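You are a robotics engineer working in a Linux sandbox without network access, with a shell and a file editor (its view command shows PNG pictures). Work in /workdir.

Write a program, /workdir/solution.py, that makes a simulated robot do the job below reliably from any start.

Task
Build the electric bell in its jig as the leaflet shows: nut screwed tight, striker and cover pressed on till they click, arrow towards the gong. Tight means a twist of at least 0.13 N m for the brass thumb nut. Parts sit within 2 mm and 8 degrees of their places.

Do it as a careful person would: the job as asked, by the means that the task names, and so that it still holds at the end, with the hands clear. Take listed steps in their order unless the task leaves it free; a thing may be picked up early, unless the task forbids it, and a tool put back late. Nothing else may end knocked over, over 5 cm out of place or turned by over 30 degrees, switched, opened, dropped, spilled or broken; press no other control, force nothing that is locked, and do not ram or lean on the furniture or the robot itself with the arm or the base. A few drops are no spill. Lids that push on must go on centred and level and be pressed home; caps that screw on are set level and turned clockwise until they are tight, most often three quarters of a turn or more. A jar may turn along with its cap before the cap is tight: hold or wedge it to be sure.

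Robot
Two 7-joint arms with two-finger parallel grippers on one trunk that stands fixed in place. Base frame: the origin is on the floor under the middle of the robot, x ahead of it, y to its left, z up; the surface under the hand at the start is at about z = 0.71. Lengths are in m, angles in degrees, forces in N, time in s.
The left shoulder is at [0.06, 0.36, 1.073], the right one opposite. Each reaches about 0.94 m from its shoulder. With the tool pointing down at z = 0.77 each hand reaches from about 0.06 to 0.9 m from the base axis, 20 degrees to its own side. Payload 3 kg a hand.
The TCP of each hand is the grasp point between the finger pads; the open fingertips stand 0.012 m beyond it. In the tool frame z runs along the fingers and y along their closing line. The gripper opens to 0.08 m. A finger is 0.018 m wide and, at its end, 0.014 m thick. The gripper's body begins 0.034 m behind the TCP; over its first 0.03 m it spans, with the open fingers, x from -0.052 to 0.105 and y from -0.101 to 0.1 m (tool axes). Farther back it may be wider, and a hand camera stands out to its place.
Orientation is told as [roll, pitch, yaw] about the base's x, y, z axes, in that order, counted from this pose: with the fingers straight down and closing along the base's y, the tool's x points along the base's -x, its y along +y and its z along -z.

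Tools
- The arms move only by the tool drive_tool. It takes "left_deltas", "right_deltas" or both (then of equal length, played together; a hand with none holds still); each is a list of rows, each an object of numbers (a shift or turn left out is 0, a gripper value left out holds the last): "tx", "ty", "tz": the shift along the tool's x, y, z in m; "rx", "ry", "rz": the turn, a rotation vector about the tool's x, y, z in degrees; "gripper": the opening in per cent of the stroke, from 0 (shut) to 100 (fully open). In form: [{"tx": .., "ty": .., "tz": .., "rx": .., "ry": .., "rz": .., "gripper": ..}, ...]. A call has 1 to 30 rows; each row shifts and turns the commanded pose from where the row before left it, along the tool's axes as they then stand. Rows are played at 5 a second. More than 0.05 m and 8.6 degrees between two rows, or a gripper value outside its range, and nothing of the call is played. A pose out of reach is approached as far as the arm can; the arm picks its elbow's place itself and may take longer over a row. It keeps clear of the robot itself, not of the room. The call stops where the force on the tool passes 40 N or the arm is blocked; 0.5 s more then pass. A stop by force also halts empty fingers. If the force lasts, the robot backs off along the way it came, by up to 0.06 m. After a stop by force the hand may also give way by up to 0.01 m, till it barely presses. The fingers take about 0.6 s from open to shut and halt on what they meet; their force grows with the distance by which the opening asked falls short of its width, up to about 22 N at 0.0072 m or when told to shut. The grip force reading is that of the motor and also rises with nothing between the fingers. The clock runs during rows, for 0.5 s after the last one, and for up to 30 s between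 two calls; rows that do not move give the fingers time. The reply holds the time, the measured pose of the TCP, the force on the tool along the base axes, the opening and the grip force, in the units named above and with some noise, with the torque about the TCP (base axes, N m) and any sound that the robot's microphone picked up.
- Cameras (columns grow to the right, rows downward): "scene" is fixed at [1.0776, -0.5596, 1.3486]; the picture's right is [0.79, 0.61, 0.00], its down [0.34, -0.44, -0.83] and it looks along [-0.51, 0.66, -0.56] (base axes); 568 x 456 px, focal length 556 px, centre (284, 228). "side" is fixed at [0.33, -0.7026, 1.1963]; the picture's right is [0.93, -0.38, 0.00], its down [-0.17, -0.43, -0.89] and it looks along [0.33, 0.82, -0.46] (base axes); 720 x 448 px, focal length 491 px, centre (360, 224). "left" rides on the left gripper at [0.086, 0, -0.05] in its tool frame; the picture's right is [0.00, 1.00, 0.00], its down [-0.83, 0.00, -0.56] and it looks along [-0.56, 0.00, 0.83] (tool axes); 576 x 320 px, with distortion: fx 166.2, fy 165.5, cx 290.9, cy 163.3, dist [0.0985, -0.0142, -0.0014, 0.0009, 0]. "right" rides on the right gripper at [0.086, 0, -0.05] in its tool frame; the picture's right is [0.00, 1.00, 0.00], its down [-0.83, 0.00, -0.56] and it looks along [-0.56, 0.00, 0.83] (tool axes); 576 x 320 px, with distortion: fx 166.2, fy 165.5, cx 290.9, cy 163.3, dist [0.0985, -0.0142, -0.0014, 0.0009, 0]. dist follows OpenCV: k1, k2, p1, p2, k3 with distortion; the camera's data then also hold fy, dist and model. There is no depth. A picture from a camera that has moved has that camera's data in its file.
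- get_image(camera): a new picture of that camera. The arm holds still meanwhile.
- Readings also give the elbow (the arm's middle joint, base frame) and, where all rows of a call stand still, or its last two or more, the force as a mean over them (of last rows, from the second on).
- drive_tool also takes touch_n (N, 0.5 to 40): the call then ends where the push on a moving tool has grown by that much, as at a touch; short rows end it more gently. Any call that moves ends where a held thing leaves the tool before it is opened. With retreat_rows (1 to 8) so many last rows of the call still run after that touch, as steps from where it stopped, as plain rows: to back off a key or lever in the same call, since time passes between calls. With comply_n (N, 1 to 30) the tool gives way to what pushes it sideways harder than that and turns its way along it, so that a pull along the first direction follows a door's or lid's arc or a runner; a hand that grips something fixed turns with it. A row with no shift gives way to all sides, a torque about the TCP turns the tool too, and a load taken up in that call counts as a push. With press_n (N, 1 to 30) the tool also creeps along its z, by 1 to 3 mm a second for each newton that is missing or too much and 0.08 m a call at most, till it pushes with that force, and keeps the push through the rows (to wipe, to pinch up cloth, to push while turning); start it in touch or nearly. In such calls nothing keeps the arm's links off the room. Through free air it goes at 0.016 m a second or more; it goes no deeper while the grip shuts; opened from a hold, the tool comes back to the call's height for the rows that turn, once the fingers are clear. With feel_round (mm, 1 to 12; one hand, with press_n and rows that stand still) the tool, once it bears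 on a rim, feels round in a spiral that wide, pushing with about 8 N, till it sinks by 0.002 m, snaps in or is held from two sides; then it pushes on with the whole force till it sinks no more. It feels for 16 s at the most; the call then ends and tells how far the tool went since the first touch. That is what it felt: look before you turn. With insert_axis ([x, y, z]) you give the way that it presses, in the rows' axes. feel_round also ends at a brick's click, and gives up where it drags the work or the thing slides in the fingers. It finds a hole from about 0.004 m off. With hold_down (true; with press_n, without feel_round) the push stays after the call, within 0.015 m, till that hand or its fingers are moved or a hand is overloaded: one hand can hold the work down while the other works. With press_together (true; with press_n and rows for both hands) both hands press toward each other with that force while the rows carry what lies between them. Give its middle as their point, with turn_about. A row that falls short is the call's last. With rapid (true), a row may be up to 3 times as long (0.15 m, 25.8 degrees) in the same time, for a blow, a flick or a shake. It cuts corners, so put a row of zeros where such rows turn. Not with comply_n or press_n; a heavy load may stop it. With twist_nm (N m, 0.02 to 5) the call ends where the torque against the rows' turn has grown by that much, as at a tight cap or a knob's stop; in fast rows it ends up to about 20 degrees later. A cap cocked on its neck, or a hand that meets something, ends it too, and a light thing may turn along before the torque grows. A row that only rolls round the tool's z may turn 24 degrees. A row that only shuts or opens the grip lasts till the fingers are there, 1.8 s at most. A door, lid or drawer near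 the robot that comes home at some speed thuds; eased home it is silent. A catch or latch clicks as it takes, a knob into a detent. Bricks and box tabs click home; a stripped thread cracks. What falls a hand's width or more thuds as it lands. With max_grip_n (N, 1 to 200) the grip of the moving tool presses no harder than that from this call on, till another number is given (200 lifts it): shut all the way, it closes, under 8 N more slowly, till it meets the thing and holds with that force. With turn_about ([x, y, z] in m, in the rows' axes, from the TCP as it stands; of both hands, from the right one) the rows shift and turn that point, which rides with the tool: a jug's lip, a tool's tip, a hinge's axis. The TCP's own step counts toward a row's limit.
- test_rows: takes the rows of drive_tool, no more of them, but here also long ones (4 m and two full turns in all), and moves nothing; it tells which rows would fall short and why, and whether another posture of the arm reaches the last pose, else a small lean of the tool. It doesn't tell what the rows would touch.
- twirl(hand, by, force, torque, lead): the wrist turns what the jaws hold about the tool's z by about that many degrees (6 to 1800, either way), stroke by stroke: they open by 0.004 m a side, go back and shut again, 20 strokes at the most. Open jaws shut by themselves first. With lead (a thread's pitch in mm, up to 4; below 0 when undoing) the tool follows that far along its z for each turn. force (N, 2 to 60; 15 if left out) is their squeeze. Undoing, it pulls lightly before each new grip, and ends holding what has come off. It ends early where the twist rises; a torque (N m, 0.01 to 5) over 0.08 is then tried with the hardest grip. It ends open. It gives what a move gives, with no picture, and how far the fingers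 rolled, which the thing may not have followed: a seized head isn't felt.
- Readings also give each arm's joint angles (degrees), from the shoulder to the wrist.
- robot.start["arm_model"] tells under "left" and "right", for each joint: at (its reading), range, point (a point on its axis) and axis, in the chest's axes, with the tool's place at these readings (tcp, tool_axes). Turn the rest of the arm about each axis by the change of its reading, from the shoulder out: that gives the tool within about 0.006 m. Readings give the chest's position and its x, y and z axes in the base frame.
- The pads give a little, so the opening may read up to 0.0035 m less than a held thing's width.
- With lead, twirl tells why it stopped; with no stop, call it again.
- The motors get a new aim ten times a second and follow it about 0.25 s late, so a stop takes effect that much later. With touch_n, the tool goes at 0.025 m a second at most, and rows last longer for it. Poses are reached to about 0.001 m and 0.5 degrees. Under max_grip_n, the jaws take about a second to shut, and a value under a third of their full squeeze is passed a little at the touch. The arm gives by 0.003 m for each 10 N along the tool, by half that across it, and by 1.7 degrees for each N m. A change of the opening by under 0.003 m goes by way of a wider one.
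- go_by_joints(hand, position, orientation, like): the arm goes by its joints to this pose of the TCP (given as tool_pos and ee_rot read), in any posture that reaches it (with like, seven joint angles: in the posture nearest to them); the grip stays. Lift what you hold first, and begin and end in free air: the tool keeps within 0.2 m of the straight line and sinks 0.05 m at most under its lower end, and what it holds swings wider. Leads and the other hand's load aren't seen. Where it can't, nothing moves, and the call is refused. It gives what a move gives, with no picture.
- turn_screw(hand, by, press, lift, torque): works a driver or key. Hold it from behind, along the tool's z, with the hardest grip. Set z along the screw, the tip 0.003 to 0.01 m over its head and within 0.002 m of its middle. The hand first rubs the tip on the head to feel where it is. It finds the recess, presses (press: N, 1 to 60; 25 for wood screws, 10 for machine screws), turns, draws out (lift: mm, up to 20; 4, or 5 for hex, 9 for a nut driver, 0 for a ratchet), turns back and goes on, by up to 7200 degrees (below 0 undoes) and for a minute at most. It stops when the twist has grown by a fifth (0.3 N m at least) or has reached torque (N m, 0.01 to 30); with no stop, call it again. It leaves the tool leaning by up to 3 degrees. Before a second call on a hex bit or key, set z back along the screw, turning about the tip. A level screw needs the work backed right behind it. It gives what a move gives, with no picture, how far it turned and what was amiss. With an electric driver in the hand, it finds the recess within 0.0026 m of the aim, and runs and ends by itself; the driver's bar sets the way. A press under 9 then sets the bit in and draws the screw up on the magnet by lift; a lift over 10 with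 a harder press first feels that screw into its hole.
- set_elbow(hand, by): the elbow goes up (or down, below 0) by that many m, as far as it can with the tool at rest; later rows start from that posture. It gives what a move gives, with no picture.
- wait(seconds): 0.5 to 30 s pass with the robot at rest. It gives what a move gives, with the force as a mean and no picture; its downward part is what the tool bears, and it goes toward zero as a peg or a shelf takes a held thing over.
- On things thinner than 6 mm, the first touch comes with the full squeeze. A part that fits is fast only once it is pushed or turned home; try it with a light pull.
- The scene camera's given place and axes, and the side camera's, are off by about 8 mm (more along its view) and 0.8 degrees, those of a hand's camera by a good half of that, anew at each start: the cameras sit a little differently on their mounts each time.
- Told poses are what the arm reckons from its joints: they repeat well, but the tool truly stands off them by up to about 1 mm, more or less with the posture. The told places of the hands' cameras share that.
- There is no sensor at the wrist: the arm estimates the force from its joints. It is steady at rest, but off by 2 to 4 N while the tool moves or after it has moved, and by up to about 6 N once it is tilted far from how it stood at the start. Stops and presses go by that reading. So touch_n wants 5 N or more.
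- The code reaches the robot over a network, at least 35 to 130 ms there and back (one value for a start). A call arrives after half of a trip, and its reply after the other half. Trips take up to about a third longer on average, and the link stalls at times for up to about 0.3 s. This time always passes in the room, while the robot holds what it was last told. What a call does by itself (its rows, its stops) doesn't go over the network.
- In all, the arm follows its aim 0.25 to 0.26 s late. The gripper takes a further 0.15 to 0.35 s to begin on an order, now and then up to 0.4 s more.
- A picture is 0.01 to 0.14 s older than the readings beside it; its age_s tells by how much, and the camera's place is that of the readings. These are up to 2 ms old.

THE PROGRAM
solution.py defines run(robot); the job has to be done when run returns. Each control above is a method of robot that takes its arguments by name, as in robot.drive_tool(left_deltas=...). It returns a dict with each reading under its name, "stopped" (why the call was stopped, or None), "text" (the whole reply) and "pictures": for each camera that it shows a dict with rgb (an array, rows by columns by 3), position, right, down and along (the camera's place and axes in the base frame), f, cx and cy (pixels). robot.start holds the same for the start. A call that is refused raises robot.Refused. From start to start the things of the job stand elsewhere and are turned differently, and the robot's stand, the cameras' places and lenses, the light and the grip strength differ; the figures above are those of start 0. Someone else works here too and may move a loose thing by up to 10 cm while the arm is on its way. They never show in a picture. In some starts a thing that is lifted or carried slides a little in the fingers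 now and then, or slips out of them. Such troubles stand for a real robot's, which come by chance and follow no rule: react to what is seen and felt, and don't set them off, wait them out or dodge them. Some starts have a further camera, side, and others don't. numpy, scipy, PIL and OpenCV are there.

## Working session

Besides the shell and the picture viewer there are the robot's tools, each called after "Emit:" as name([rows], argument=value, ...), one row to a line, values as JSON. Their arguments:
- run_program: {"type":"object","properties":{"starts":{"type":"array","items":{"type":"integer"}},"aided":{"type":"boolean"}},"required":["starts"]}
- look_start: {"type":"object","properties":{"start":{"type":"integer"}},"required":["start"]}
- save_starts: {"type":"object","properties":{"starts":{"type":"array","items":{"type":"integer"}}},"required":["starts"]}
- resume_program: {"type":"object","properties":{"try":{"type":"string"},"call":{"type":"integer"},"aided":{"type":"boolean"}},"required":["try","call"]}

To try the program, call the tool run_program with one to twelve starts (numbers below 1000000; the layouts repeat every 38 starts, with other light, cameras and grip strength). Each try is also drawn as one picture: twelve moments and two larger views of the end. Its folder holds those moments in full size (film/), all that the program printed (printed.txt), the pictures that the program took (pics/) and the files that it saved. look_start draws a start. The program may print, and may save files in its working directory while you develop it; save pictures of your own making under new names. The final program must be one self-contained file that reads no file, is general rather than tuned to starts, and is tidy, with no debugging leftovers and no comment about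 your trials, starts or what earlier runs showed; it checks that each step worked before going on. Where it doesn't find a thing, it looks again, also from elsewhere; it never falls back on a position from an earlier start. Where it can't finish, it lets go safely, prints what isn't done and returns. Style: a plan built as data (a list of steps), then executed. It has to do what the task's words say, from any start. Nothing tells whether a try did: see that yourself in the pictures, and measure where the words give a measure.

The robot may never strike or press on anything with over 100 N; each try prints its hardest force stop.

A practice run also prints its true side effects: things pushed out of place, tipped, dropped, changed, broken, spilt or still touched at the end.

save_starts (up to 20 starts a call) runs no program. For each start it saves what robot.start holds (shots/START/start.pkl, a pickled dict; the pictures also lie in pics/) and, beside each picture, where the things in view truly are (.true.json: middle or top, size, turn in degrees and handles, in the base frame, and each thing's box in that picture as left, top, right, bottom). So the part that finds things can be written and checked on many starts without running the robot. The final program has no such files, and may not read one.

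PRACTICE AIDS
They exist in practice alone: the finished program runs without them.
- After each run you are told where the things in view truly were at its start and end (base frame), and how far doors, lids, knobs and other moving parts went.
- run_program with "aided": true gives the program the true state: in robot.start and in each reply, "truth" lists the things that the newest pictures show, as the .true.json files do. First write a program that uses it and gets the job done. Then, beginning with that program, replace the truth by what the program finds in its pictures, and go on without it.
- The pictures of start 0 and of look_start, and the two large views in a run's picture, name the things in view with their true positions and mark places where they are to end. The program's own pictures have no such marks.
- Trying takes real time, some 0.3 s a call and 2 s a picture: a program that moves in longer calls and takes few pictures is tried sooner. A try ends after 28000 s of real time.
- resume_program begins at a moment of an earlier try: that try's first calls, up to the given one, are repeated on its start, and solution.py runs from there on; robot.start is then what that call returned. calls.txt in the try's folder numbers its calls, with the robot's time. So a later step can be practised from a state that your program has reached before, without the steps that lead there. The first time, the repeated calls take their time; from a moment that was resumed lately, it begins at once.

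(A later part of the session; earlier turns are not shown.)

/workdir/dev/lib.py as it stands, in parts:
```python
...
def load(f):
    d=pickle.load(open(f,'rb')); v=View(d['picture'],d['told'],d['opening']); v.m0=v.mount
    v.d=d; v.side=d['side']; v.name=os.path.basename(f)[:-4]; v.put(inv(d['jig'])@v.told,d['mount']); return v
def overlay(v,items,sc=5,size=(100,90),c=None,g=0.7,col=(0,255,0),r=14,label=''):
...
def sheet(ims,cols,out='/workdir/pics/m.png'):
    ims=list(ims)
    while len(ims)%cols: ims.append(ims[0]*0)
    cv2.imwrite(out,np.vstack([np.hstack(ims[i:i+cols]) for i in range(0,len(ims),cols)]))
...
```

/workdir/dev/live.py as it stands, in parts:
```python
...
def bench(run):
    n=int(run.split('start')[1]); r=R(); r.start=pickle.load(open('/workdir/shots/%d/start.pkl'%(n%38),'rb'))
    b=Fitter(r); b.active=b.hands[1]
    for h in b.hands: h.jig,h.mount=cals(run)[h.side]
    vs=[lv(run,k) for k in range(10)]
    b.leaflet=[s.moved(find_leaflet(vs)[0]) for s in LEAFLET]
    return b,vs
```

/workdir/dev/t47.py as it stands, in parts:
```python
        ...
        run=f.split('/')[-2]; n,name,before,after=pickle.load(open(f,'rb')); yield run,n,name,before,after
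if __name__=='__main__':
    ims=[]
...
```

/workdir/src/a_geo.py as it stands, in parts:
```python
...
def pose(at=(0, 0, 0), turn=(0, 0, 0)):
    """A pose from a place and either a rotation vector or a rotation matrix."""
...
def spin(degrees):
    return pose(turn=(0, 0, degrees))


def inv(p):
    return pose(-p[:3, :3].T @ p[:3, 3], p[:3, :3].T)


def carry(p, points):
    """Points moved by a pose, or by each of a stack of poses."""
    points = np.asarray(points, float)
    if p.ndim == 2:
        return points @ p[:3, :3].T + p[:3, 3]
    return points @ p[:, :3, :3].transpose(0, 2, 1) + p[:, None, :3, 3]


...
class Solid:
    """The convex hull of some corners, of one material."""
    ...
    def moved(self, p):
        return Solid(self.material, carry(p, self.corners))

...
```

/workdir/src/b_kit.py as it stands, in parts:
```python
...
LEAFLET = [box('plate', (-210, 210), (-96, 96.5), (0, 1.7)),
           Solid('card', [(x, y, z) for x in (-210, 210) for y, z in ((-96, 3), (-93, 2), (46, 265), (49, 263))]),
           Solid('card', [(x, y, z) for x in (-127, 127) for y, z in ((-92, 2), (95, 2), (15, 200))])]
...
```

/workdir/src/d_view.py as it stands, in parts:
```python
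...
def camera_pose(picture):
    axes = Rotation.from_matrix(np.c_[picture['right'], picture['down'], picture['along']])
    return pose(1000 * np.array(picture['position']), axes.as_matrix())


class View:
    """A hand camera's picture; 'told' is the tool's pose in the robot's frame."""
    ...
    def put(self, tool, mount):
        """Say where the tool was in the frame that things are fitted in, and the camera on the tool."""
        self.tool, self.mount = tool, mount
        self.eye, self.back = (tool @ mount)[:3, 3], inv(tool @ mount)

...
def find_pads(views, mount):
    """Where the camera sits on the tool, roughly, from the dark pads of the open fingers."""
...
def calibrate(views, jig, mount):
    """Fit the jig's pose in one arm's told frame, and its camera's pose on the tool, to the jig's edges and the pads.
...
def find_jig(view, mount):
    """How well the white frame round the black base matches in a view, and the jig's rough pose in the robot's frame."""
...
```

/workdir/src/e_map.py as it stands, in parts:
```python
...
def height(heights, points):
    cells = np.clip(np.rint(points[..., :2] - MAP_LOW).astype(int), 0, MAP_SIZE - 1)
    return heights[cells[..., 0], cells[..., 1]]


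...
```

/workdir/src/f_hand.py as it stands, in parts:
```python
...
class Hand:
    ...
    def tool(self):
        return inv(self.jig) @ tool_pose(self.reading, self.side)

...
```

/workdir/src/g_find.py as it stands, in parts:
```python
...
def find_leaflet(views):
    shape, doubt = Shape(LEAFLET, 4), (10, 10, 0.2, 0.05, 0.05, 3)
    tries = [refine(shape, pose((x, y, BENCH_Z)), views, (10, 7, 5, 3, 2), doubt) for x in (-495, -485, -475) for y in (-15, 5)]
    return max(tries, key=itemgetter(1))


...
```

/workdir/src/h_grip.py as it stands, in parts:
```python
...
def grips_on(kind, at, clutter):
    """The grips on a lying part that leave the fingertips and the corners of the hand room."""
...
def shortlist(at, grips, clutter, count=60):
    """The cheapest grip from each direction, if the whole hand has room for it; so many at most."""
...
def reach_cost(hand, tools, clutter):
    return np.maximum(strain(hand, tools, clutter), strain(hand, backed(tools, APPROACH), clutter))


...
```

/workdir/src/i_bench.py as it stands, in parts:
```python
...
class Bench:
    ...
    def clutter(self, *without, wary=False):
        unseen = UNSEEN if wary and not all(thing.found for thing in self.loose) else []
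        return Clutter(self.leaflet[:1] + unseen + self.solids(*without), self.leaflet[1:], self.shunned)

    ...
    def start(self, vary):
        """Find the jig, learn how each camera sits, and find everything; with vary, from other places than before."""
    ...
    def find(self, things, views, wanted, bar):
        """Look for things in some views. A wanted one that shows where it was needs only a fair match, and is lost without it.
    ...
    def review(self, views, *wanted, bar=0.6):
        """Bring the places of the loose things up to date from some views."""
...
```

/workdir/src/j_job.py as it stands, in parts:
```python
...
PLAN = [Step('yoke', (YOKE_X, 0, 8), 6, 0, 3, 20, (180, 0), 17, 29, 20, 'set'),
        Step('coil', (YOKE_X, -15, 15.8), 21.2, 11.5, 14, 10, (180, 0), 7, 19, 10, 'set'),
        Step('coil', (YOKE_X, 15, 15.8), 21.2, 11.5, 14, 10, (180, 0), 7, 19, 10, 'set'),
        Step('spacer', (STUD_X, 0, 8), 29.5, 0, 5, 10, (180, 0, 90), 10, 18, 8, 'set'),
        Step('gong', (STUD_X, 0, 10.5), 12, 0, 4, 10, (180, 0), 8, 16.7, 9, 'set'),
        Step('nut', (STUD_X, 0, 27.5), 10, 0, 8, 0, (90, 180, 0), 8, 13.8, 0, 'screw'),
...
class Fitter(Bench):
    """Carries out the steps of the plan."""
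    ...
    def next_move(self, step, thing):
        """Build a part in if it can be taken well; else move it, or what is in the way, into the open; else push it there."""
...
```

View /workdir/runs/022_start193/film.png

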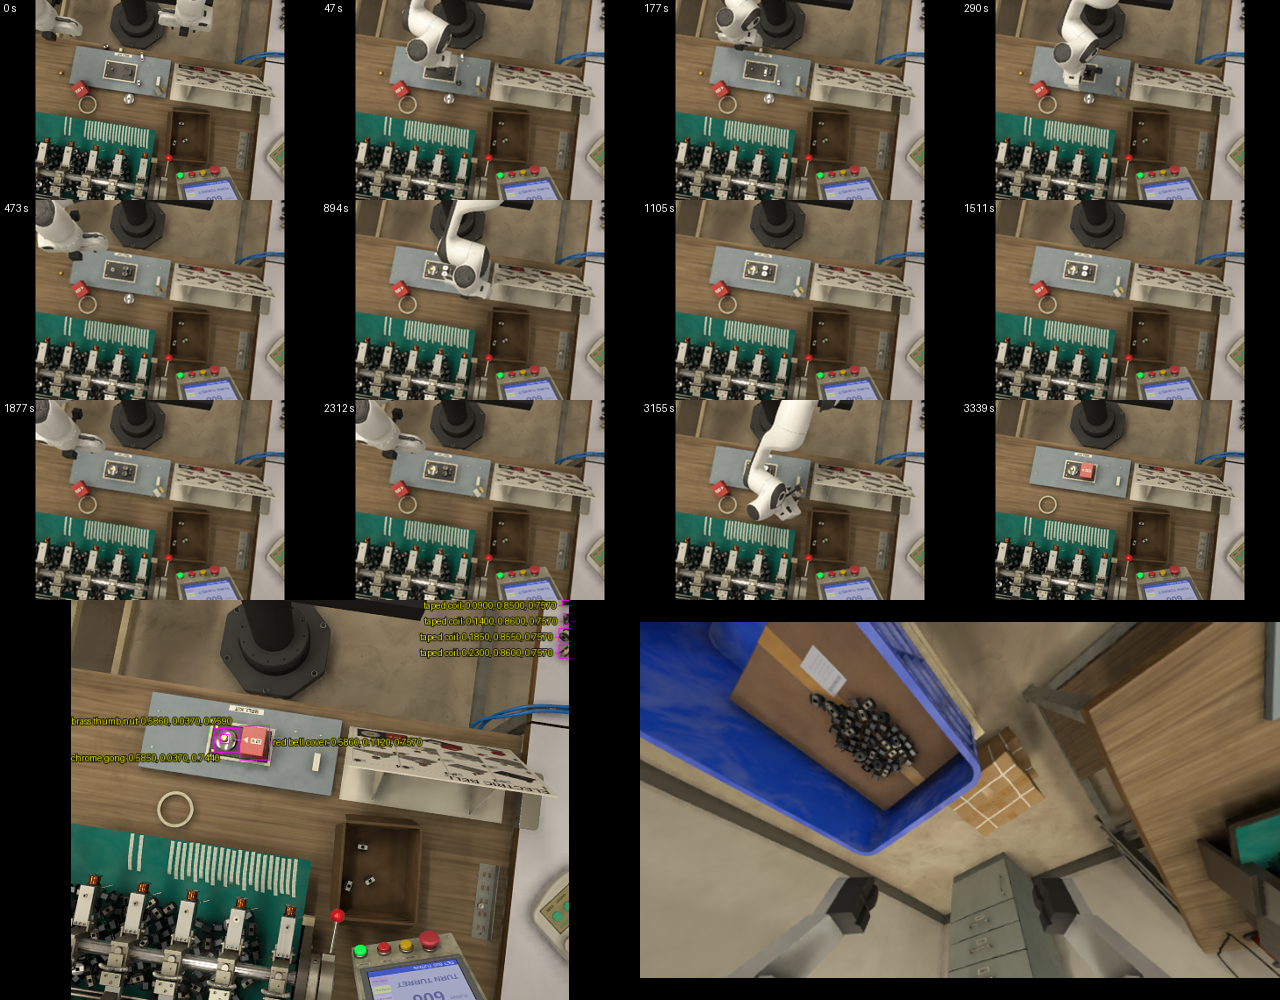

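```bash
cd /workdir && cat dev/lib.py | head -40; python3 - <<'P'
import glob,json,numpy as np
rows=[]
for n in range(38):
    things={}
    for f in glob.glob('/workdir/shots/%d/pics/*.true.json'%n):
        tr=json.load(open(f)); tr=tr if isinstance(tr,list) else tr.get('things',tr)
        for t in tr: things.setdefault(t['name'],[]).append(t)
    b=things.get('black bell base') or things.get('bell board')
    if not b: continue
    c=np.array(b[0]['centre'])
    for name in things:
        if 'strip' in name:
            for t in things[name]:
                p=np.array(t['centre']); rows.append((name,round(-1000*(p[1]-c[1])),round(1000*(p[0]-c[0])),round(1000*p[2]-725),tuple(np.round(1000*np.array(t['size']),1))))
for name in sorted({r[0] for r in rows}):
    a=np.array([r[1:4] for r in rows if r[0]==name]); print(name,len(a),a.min(0),a.max(0),list({r[4] for r in rows if r[0]==name})[:4])
P
```

```text
import sys,glob,pickle,os,time,json
for _f in sorted(glob.glob('/workdir/src/[a-z]_*.py')): exec(compile(open(_f).read(),_f,'exec'),globals())
np.set_printoptions(precision=2,suppress=True,linewidth=170)
def load(f):
    d=pickle.load(open(f,'rb')); v=View(d['picture'],d['told'],d['opening']); v.m0=v.mount
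    v.d=d; v.side=d['side']; v.name=os.path.basename(f)[:-4]; v.put(inv(d['jig'])@v.told,d['mount']); return v
def overlay(v,items,sc=5,size=(100,90),c=None,g=0.7,col=(0,255,0),r=14,label=''):
    uvs=[]
    for sh,T in items:
        i,_=sh.edges(carry(inv(T),v.eye)); P=carry(T,sh.points[i]); P=P[carry(v.back,P)[:,2]>10]; uvs.append(v.project(P))
    if c is None: c=(uvs[0].min(0)+uvs[0].max(0))/2
    elif len(c)==3: c=v.project(np.array([c],float))[0]
    o=np.array(c)-np.array(size)/2
    im=cv2.warpAffine(v.rgb,np.array([[sc,0,-o[0]*sc],[0,sc,-o[1]*sc]],float),(int(size[0]*sc),int(size[1]*sc)),flags=cv2.INTER_CUBIC)
    im=(255*(im/255.)**g).astype(np.uint8)[:,:,::-1].copy()
    for uv in uvs:
        for u in (uv-o)*sc: cv2.circle(im,(int(u[0]*16),int(u[1]*16)),r,col,-1,cv2.LINE_AA,4)
    cv2.putText(im,getattr(v,'name','')+' '+label,(3,14),0,.45,(0,255,255),1)
    return im
def full(v,items,sc=1.5,**k): return overlay(v,items,sc,(576,320),(288,160),r=k.pop('r',8),**k)
def sheet(ims,cols,out='/workdir/pics/m.png'):
    ims=list(ims)
    while len(ims)%cols: ims.append(ims[0]*0)
    cv2.imwrite(out,np.vstack([np.hstack(ims[i:i+cols]) for i in range(0,len(ims),cols)]))
def ortho(v,xs,ys,z,res=0.5):
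    X,Y=np.meshgrid(np.arange(*xs,res),np.arange(ys[1],ys[0],-res))
    return sample(v.rgb,v.project(np.stack([X,Y,X*0+z],-1)),cv2.INTER_CUBIC)[:,:,::-1].copy()Traceback (most recent call last):
  File "<stdin>", line 14, in <module>
KeyError: 'size'
```

```bash
cd /workdir && python3 - <<'P'
import glob,json,numpy as np
for run,c in (('022_start199',(585,23)),('022_start200',(535,73))):
    print(run)
    for f in sorted(glob.glob('runs/%s/pics/*.json'%run),key=lambda f:int(f.split('/')[-1].split('_')[0]))[4:(80 if '199' in run else 62)]:
        d=json.load(open(f)); p=1000*np.array(d['position']); a=np.array(d['along'])
        j=np.array([-(p[1]-c[1]),p[0]-c[0],p[2]-725]); 
        if '199' in run and j[1]<130: continue
        if '200' in run and j[0]<150: continue
        print(' ',f.split('/')[-1][:-5],j.round(),np.round([-a[1],a[0],a[2]],2))
P
```

```text
022_start199
  057_left [109. 168. 118.] [-0.18 -0.54 -0.83]
  084_left [  6. 171. 140.] [ 0.1  -0.55 -0.83]
  092_left [-22. 153. 126.] [ 0.29 -0.39 -0.87]
  125_left [-189.  217.  128.] [ 0.1  -0.55 -0.83]
  166_right [-125.  132.  140.] [-0.09 -0.56 -0.82]
  283_right [ 50. 163. 118.] [-0.53 -0.2  -0.82]
  286_right [-43. 216.  94.] [ 0.06 -0.56 -0.83]
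022_start200
  016_right [191. -27. 216.] [ 0.    0.17 -0.98]
  089_right [218. -72. 146.] [-0.43  0.36 -0.83]
  094_right [233. -18. 117.] [-0.56  0.   -0.83]
  184_right [324. 112. 124.] [-0.29 -0.48 -0.83]
  187_right [352. -20. 124.] [-0.43  0.36 -0.83]
  190_right [361.  61.  94.] [-0.53 -0.19 -0.83]
  216_right [ 273. -141.  136.] [-0.1   0.55 -0.83]
  219_right [337. -20. 136.] [-0.53 -0.19 -0.82]
  223_right [366. -10.  49.] [-0.84 -0.31 -0.44]
  247_right [ 198. -121.  122.] [ 0.56 -0.   -0.83]
  250_right [ 306. -204.  122.] [-0.1   0.55 -0.83]
  254_right [202. -99.  93.] [ 0.55 -0.12 -0.83]
  264_right [ 204. -151.  143.] [ 0.53  0.19 -0.83]
  267_right [ 333. -193.  142.] [-0.28  0.49 -0.83]
  280_right [161. -58. 214.] [-0.03  0.18 -0.98]
```

```bash
cd /workdir && python3 - <<'P'
import glob,json,numpy as np
rows=[]; one=True
for n in range(38):
    things={}
    for f in glob.glob('/workdir/shots/%d/pics/*.true.json'%n):
        tr=json.load(open(f)); tr=tr if isinstance(tr,list) else tr.get('things',tr)
        for t in tr: things.setdefault(t['name'],[]).append(t)
    b=things.get('black bell base') or things.get('bell board')
    if not b: continue
    c=np.array(b[0]['centre'])
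    for name in things:
        if 'strip' in name:
            for t in things[name]:
                if one and 'end' in name: print(t); one=False
                p=np.array(t['centre']); rows.append((name,round(-1000*(p[1]-c[1])),round(1000*(p[0]-c[0])),round(1000*p[2]-725)))
for name in sorted({r[0] for r in rows}):
    a=np.array([r[1:4] for r in rows if r[0]==name]); print(name,len(a),a.min(0),a.max(0))
P
cd dev && python3 - <<'P'
from PIL import Image
fs=['125_left','166_right','283_right','286_right']
W=Image.new('RGB',(576*2,640))
for k,f in enumerate(fs): W.paste(Image.open('/workdir/runs/022_start199/pics/%s.png'%f),(576*(k%2),320*(k//2)))
W.resize((1500,833),Image.LANCZOS).save('/tmp/a.png')
P
```

```text
{'name': 'tape strip end', 'centre': [0.831, 0.17, 0.8], 'moves': 'turns', 'axis': [0.06, -1.0, 0.0], 'pivot': [0.823, 0.168, 0.8], 'now': -0.0, 'shut_open': [0.0, 110.0]}
tape strip 104 [ 29 272  75] [198 275  75]
tape strip end 8 [-197  346   75] [-155  348   75]
tape strip length 52 [101 285  75] [197 332  75]
```

View /tmp/a.png

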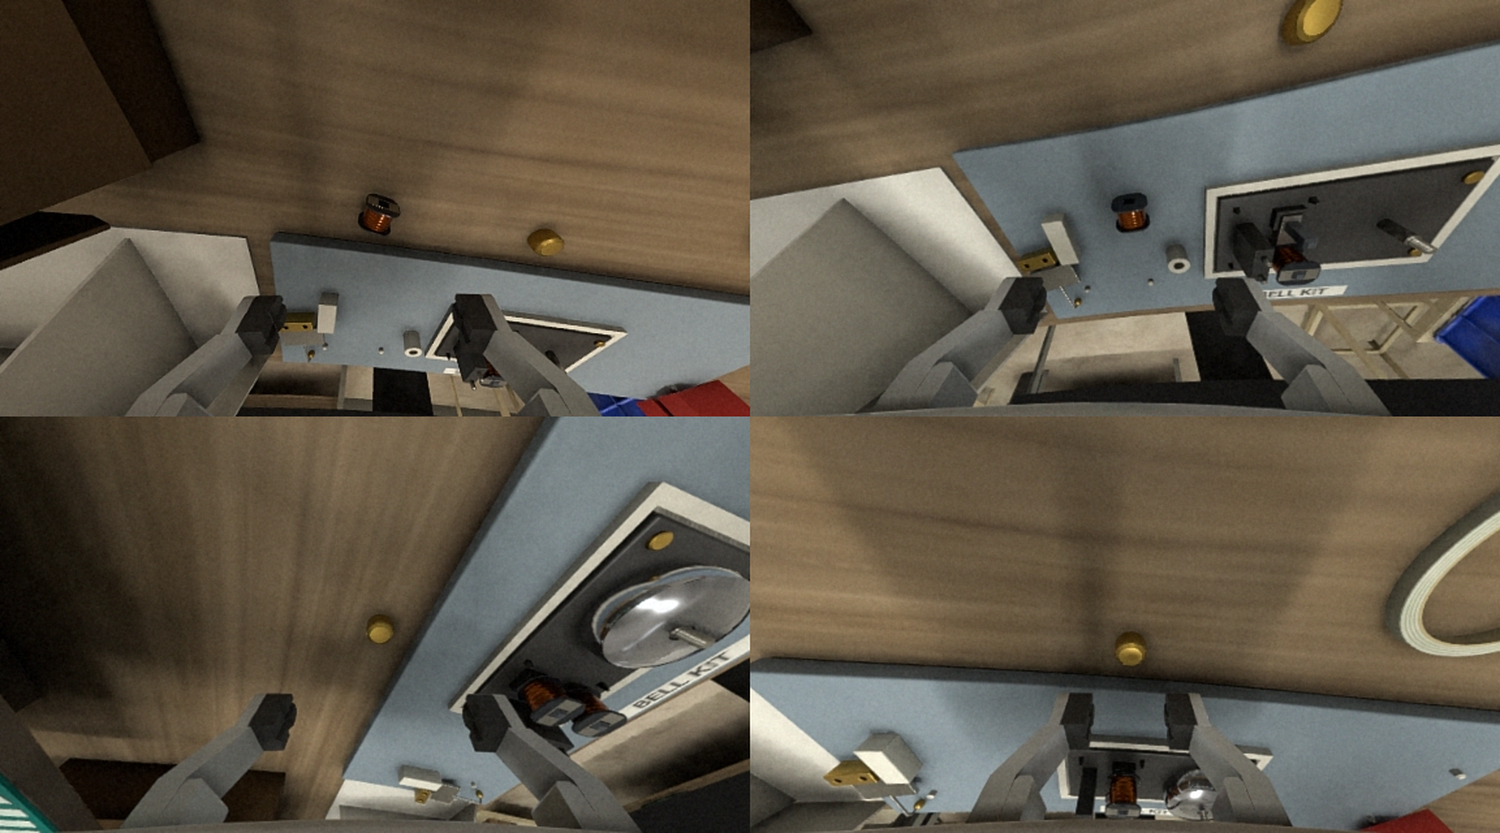

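```bash
cd /workdir/dev && cat > tidy.py <<'P'
# views of a run of the tidy build, from its pics/
from lib import *
import lib
from PIL import Image
def log(*a): pass
lib.log=log
class R: Refused=KeyError
def names(run): return sorted((os.path.basename(f)[:-5] for f in glob.glob('/workdir/runs/%s/pics/*.json'%run) if '/000_' not in f and 'true' not in f),key=lambda n:int(n.split('_')[0]))
def picture(run,name):
    d=json.load(open('/workdir/runs/%s/pics/%s.json'%(run,name))); d['rgb']=np.array(Image.open('/workdir/runs/%s/pics/%s.png'%(run,name)).convert('RGB')); return d
def bench(run):
    n=int(run.split('start')[1]); r=R(); r.start=pickle.load(open('/workdir/shots/%d/start.pkl'%(n%38),'rb'))
    b=Fitter(r); b.active=b.hands[1]; b.run=run; ns=names(run); b.m0={h.side:h.mount for h in b.hands}; allv=[]
    for h,some in zip(b.hands,(ns[:5],ns[5:10])):
        vs=[raw(b,n) for n in some]; mount=find_pads(vs,h.mount)
        share,h.jig,h.mount=max((calibrate(vs,find_jig(v,mount)[1],mount) for v in vs[:2]),key=itemgetter(0))
        allv+=[tv(b,n) for n in some]
    b.leaflet=[s.moved(find_leaflet(allv)[0]) for s in LEAFLET]
    return b,allv
def raw(b,name,opening=80):
    p=picture(b.run,name); side=name.split('_')[1]; v=View(p,camera_pose(p)@inv(b.m0[side]),opening); v.side=side; v.name=name; return v
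def tv(b,name,opening=80):
    v=raw(b,name,opening); h=[h for h in b.hands if h.side==v.side][0]; v.put(inv(h.jig)@v.told,h.mount); return v
P
cat > t60.py <<'P'
from tidy import *
run='022_start193'
b,vs=bench(run); b.find(b.things,vs,b.things,0.25)
for t in b.things: print(t.kind.name,t.found,t.middle)
ns=names(run); 
for n in ns[68:84]+['...']+ns[-22:]:
    if n=='...': print(); continue
    v=tv(b,n); print(n,v.tool[:3,3].round(),v.tool[:3,2].round(2))
pickle.dump(([(h.jig,h.mount) for h in b.hands],[s.corners for s in b.leaflet],[t.at for t in b.things]),open('/tmp/b193.pkl','wb'))
P
python3 t60.py
```

```text
cover True [174.87 122.56  19.79]
tape True [137.34 192.88  -9.22]
gong True [-66.11 131.33  -5.73]
coil True [-104.3    45.88   10.03]
coil True [  95.92 -119.52   -4.72]
striker True [-203.11   78.48    6.5 ]
nut True [304.35  53.2   -7.99]
spacer True [  18.81 -113.2    -6.11]
yoke True [-98.17 -92.38  15.08]
428_left [-201.   86.   81.] [-0.01 -0.01 -1.  ]
433_left [-199.   84.   81.] [ 0.01 -0.   -1.  ]
439_right [-143.   70.   94.] [-0.35  0.13 -0.93]
442_right [-166.   38.   94.] [-0.19  0.32 -0.93]
451_left [-199.   84.   82.] [-0.   -0.01 -1.  ]
456_left [-198.   82.   82.] [ 0.01 -0.   -1.  ]
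463_right [-144.   71.   95.] [-0.35  0.13 -0.93]
467_right [-167.   39.   94.] [-0.19  0.32 -0.93]
475_left [-201.   86.   79.] [-0.01 -0.   -1.  ]
480_left [-201.   84.   79.] [ 0.01  0.   -1.  ]
487_right [-143.   71.   94.] [-0.35  0.13 -0.93]
490_right [-166.   39.   94.] [-0.19  0.32 -0.93]
498_left [-200.   84.   81.] [-0.   -0.01 -1.  ]
503_left [-199.   82.   82.] [ 0.01 -0.   -1.  ]
510_right [-143.   70.   94.] [-0.35  0.12 -0.93]
513_right [-167.   39.   94.] [-0.19  0.32 -0.93]

1215_right [-144.   70.   94.] [-0.35  0.12 -0.93]
1218_right [-168.   38.   94.] [-0.19  0.32 -0.93]
1226_left [-200.   85.   82.] [-0.01 -0.01 -1.  ]
1231_left [-198.   82.   82.] [ 0.01 -0.   -1.  ]
1237_right [-143.   71.   93.] [-0.35  0.13 -0.93]
1240_right [-166.   39.   94.] [-0.19  0.33 -0.93]
1248_left [-200.   85.   81.] [-0.01 -0.01 -1.  ]
1253_left [-199.   83.   80.] [ 0.01 -0.   -1.  ]
1259_left [-183.   98.   52.] [-0.46 -0.42 -0.79]
1266_left [160.   4.  52.] [-0.    0.75 -0.66]
1273_left [160.   0.  95.] [-0.01  0.   -1.  ]
1276_left [158.  -0.  95.] [-0.   -0.01 -1.  ]
1280_left [161.  38.  61.] [-0.01 -0.06 -1.  ]
1287_left [-56.  -0.  69.] [-0.08  0.   -1.  ]
1302_left [-22.   1. 117.] [-0.01 -0.   -1.  ]
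1305_left [-24.  -1. 118.] [ 0.   -0.01 -1.  ]
1311_right [181. 121. 107.] [ 0. -0. -1.]
1314_right [178. 130. 107.] [ 0. -0. -1.]
1318_right [173. 134.  66.] [ 0.02 -0.23 -0.97]
1324_right [-38.   2.  87.] [ 0.01 -0.   -1.  ]
1341_right [-36.   6. 116.] [ 0.   -0.01 -1.  ]
1344_right [-36.  -4. 116.] [ 0.01 -0.01 -1.  ]
```

```bash
cd /workdir/dev && cat > t61.py <<'P'
from tidy import *
run='022_start193'
b,vs=bench(run); b.find(b.things,vs,b.things,0.25)
k=0
for step in PLAN[:6]:
    t=[t for t in b.things if t.kind.name==step.part and not t.built][0]; t.put(pose(step.seat)); t.seated=t.built=True; b.chosen[step]=t
s=b.things[5]; ims=[]
for pair in (('428_left','433_left'),('439_right','442_right'),('451_left','456_left'),('1248_left','1253_left')):
    v=[tv(b,n) for n in pair]; b.review(v,s); print(pair,s.found,s.middle,s.at[:3,:3].round(2).tolist())
    ims+=[overlay(x,[(s.kind,s.at)],3,(130,110),r=8) for x in v]
    t0=time.time(); m=b.next_move(PLAN[6],s); print('  move',m and (m.action.__name__,m.thing.kind.name,m.hand.side),round(time.time()-t0,1))
    if pair[0]=='451_left': pickle.dump(s.at,open('/tmp/s193.pkl','wb'))
sheet(ims,4)
P
python3 t61.py
```

```text
('428_left', '433_left') True [-198.48   84.41    2.32] [[0.75, -0.66, -0.01], [0.66, 0.75, 0.01], [0.0, -0.01, 1.0]]
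  move None 1.4
('439_right', '442_right') True [-196.78   84.01    0.02] [[0.76, -0.65, 0.01], [0.65, 0.76, -0.01], [0.0, 0.01, 1.0]]
  move None 1.7
('451_left', '456_left') True [-198.88   84.5     1.74] [[0.75, -0.67, -0.0], [0.67, 0.75, 0.01], [-0.01, -0.01, 1.0]]
  move None 2.1
('1248_left', '1253_left') True [-198.74   84.53    2.27] [[0.75, -0.67, -0.01], [0.67, 0.75, 0.02], [-0.01, -0.02, 1.0]]
  move None 1.7
```

View /workdir/pics/m.png

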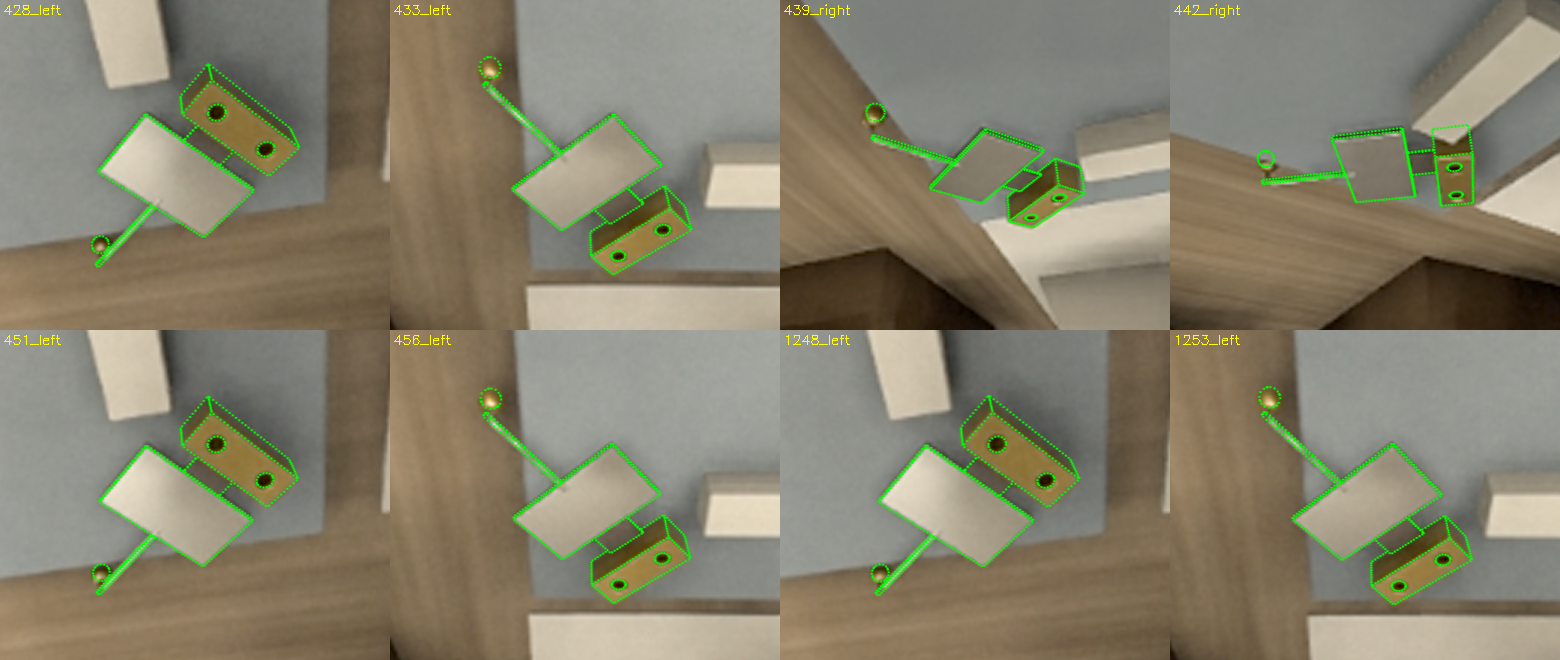

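```bash
cd /workdir/dev && cat > t62.py <<'P'
from tidy import *
def scene():
    cal,leaf,ats=pickle.load(open('/tmp/b193.pkl','rb'))
    r=R(); r.start=pickle.load(open('/workdir/shots/3/start.pkl','rb')); b=Fitter(r); b.active=b.hands[1]
    for h,c in zip(b.hands,cal): h.jig,h.mount=c
    b.leaflet=[Solid(s.material,c) for s,c in zip(LEAFLET,leaf)]
    for t,a in zip(b.things,ats): t.put(a)
    for step in PLAN[:6]:
        t=[t for t in b.things if t.kind.name==step.part and not t.built][0]; t.put(pose(step.seat)); t.seated=t.built=True; b.chosen[step]=t
    s=b.things[5]; s.put(pickle.load(open('/tmp/s193.pkl','rb')))
    return b,s
if __name__=='__main__':
    b,s=scene(); cl=b.clutter(s); print(s.at, [x.corners.round() for x in b.leaflet[1:2]])
    g=grips_on(s.kind,s.at,cl); print(len(g)); 
    from collections import Counter
    print(Counter((x['pinch'],x['turn'],x['lean']) for x in g))
    sl=shortlist(s.at,g,cl); print('short',[(x['pinch'],x['turn'],x['lean']) for x in sl])
    for h in b.hands:
        if len(sl): print(h.side,reach_cost(h,s.at@sl['pose'],cl))
    feet,middle=carry(s.at,s.kind.feet),s.middle; floor=feet[:,2].min(); print('floor',floor)
    for heading in range(0,360,15):
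        way=spin(heading)[:3,0]
        print(heading,[round((height(cl.heights,sw:=np.vstack([feet+k*way for k in range(3,L+1,6)]))>sw[:,2]+2).mean(),3) for L in (25,45,70)],end='; ')
P
python3 t62.py
```

```text
[[   0.75   -0.67   -0.   -224.29]
 [   0.67    0.75    0.01   61.75]
 [  -0.01   -0.01    1.      1.56]
 [   0.      0.      0.      1.  ]] [array([[-692.,  -89.,  -13.],
       [-692.,  -86.,  -14.],
       [-694.,   52.,  249.],
       [-694.,   55.,  247.],
       [-272.,  -90.,  -10.],
       [-272.,  -87.,  -11.],
       [-274.,   51.,  252.],
       [-274.,   54.,  250.]])]
73
Counter({(np.int64(1), np.int64(270), np.int64(45)): 15, (np.int64(1), np.int64(270), np.int64(40)): 13, (np.int64(1), np.int64(90), np.int64(-35)): 8, (np.int64(1), np.int64(90), np.int64(0)): 8, (np.int64(1), np.int64(90), np.int64(25)): 8, (np.int64(1), np.int64(270), np.int64(35)): 8, (np.int64(1), np.int64(90), np.int64(5)): 6, (np.int64(1), np.int64(90), np.int64(30)): 6, (np.int64(1), np.int64(90), np.int64(-5)): 1})
short []
floor -9.780620334390049
0 [np.float64(0.0), np.float64(0.0), np.float64(0.0)]; 15 [np.float64(0.0), np.float64(0.0), np.float64(0.0)]; 30 [np.float64(0.0), np.float64(0.0), np.float64(0.0)]; 45 [np.float64(0.0), np.float64(0.0), np.float64(0.0)]; 60 [np.float64(0.0), np.float64(0.0), np.float64(0.0)]; 75 [np.float64(0.0), np.float64(0.0), np.float64(0.0)]; 90 [np.float64(0.0), np.float64(0.0), np.float64(0.0)]; 105 [np.float64(0.0), np.float64(0.0), np.float64(0.0)]; 120 [np.float64(0.0), np.float64(0.0), np.float64(0.0)]; 135 [np.float64(0.0), np.float64(0.0), np.float64(0.0)]; 150 [np.float64(0.0), np.float64(0.0), np.float64(0.0)]; 165 [np.float64(0.0), np.float64(0.0), np.float64(0.0)]; 180 [np.float64(0.0), np.float64(0.0), np.float64(0.0)]; 195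 [np.float64(0.002), np.float64(0.028), np.float64(0.046)]; 210 [np.float64(0.026), np.float64(0.053), np.float64(0.062)]; 225 [np.float64(0.044), np.float64(0.062), np.float64(0.069)]; 240 [np.float64(0.053), np.float64(0.076), np.float64(0.078)]; 255 [np.float64(0.056), np.float64(0.109), np.float64(0.133)]; 270 [np.float64(0.059), np.float64(0.117), np.float64(0.16)]; 285 [np.float64(0.068), np.float64(0.154), np.float64(0.202)]; 300 [np.float64(0.076), np.float64(0.162), np.float64(0.177)]; 315 [np.float64(0.068), np.float64(0.116), np.float64(0.116)]; 330 [np.float64(0.042), np.float64(0.072), np.float64(0.075)]; 345 [np.float64(0.005), np.float64(0.029), np.float64(0.046)]; 
```

```bash
cd /workdir; wc -l src/*.py solution.py; cat dev/final.sh dev/build.sh
```

```text
   227 src/a_geo.py
    69 src/b_kit.py
    70 src/c_kin.py
   186 src/d_view.py
    70 src/e_map.py
   267 src/f_hand.py
   300 src/g_find.py
   282 src/h_grip.py
   220 src/i_bench.py
   388 src/j_job.py
  2077 solution.py
  4156 total
#!/bin/bash
# final.sh : solution.py without the dev lines
cd /workdir; python3 - <<'P'
import glob
text='\n\n'.join(open(f).read().rstrip('\n')+'\n' for f in sorted(glob.glob('src/[a-z]_*.py')))
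text=''.join(l for l in text.splitlines(True) if not l.rstrip().endswith('#dev'))
open('solution.py','w').write(text)
compile(text,'solution.py','exec')
assert 'log(' not in text.replace('np.log(','') and '#dev' not in text
print(len(text.splitlines()),'lines')
P
#!/bin/bash
# build.sh [extra files...] : concatenate src into solution.py
cd /workdir; python3 - "$@" <<'P'
import sys,glob
fs=sorted(glob.glob('src/[a-z]_*.py'))+sys.argv[1:]
open('solution.py','w').write('\n\n'.join(open(f).read().rstrip('\n')+'\n' for f in fs))
P
```

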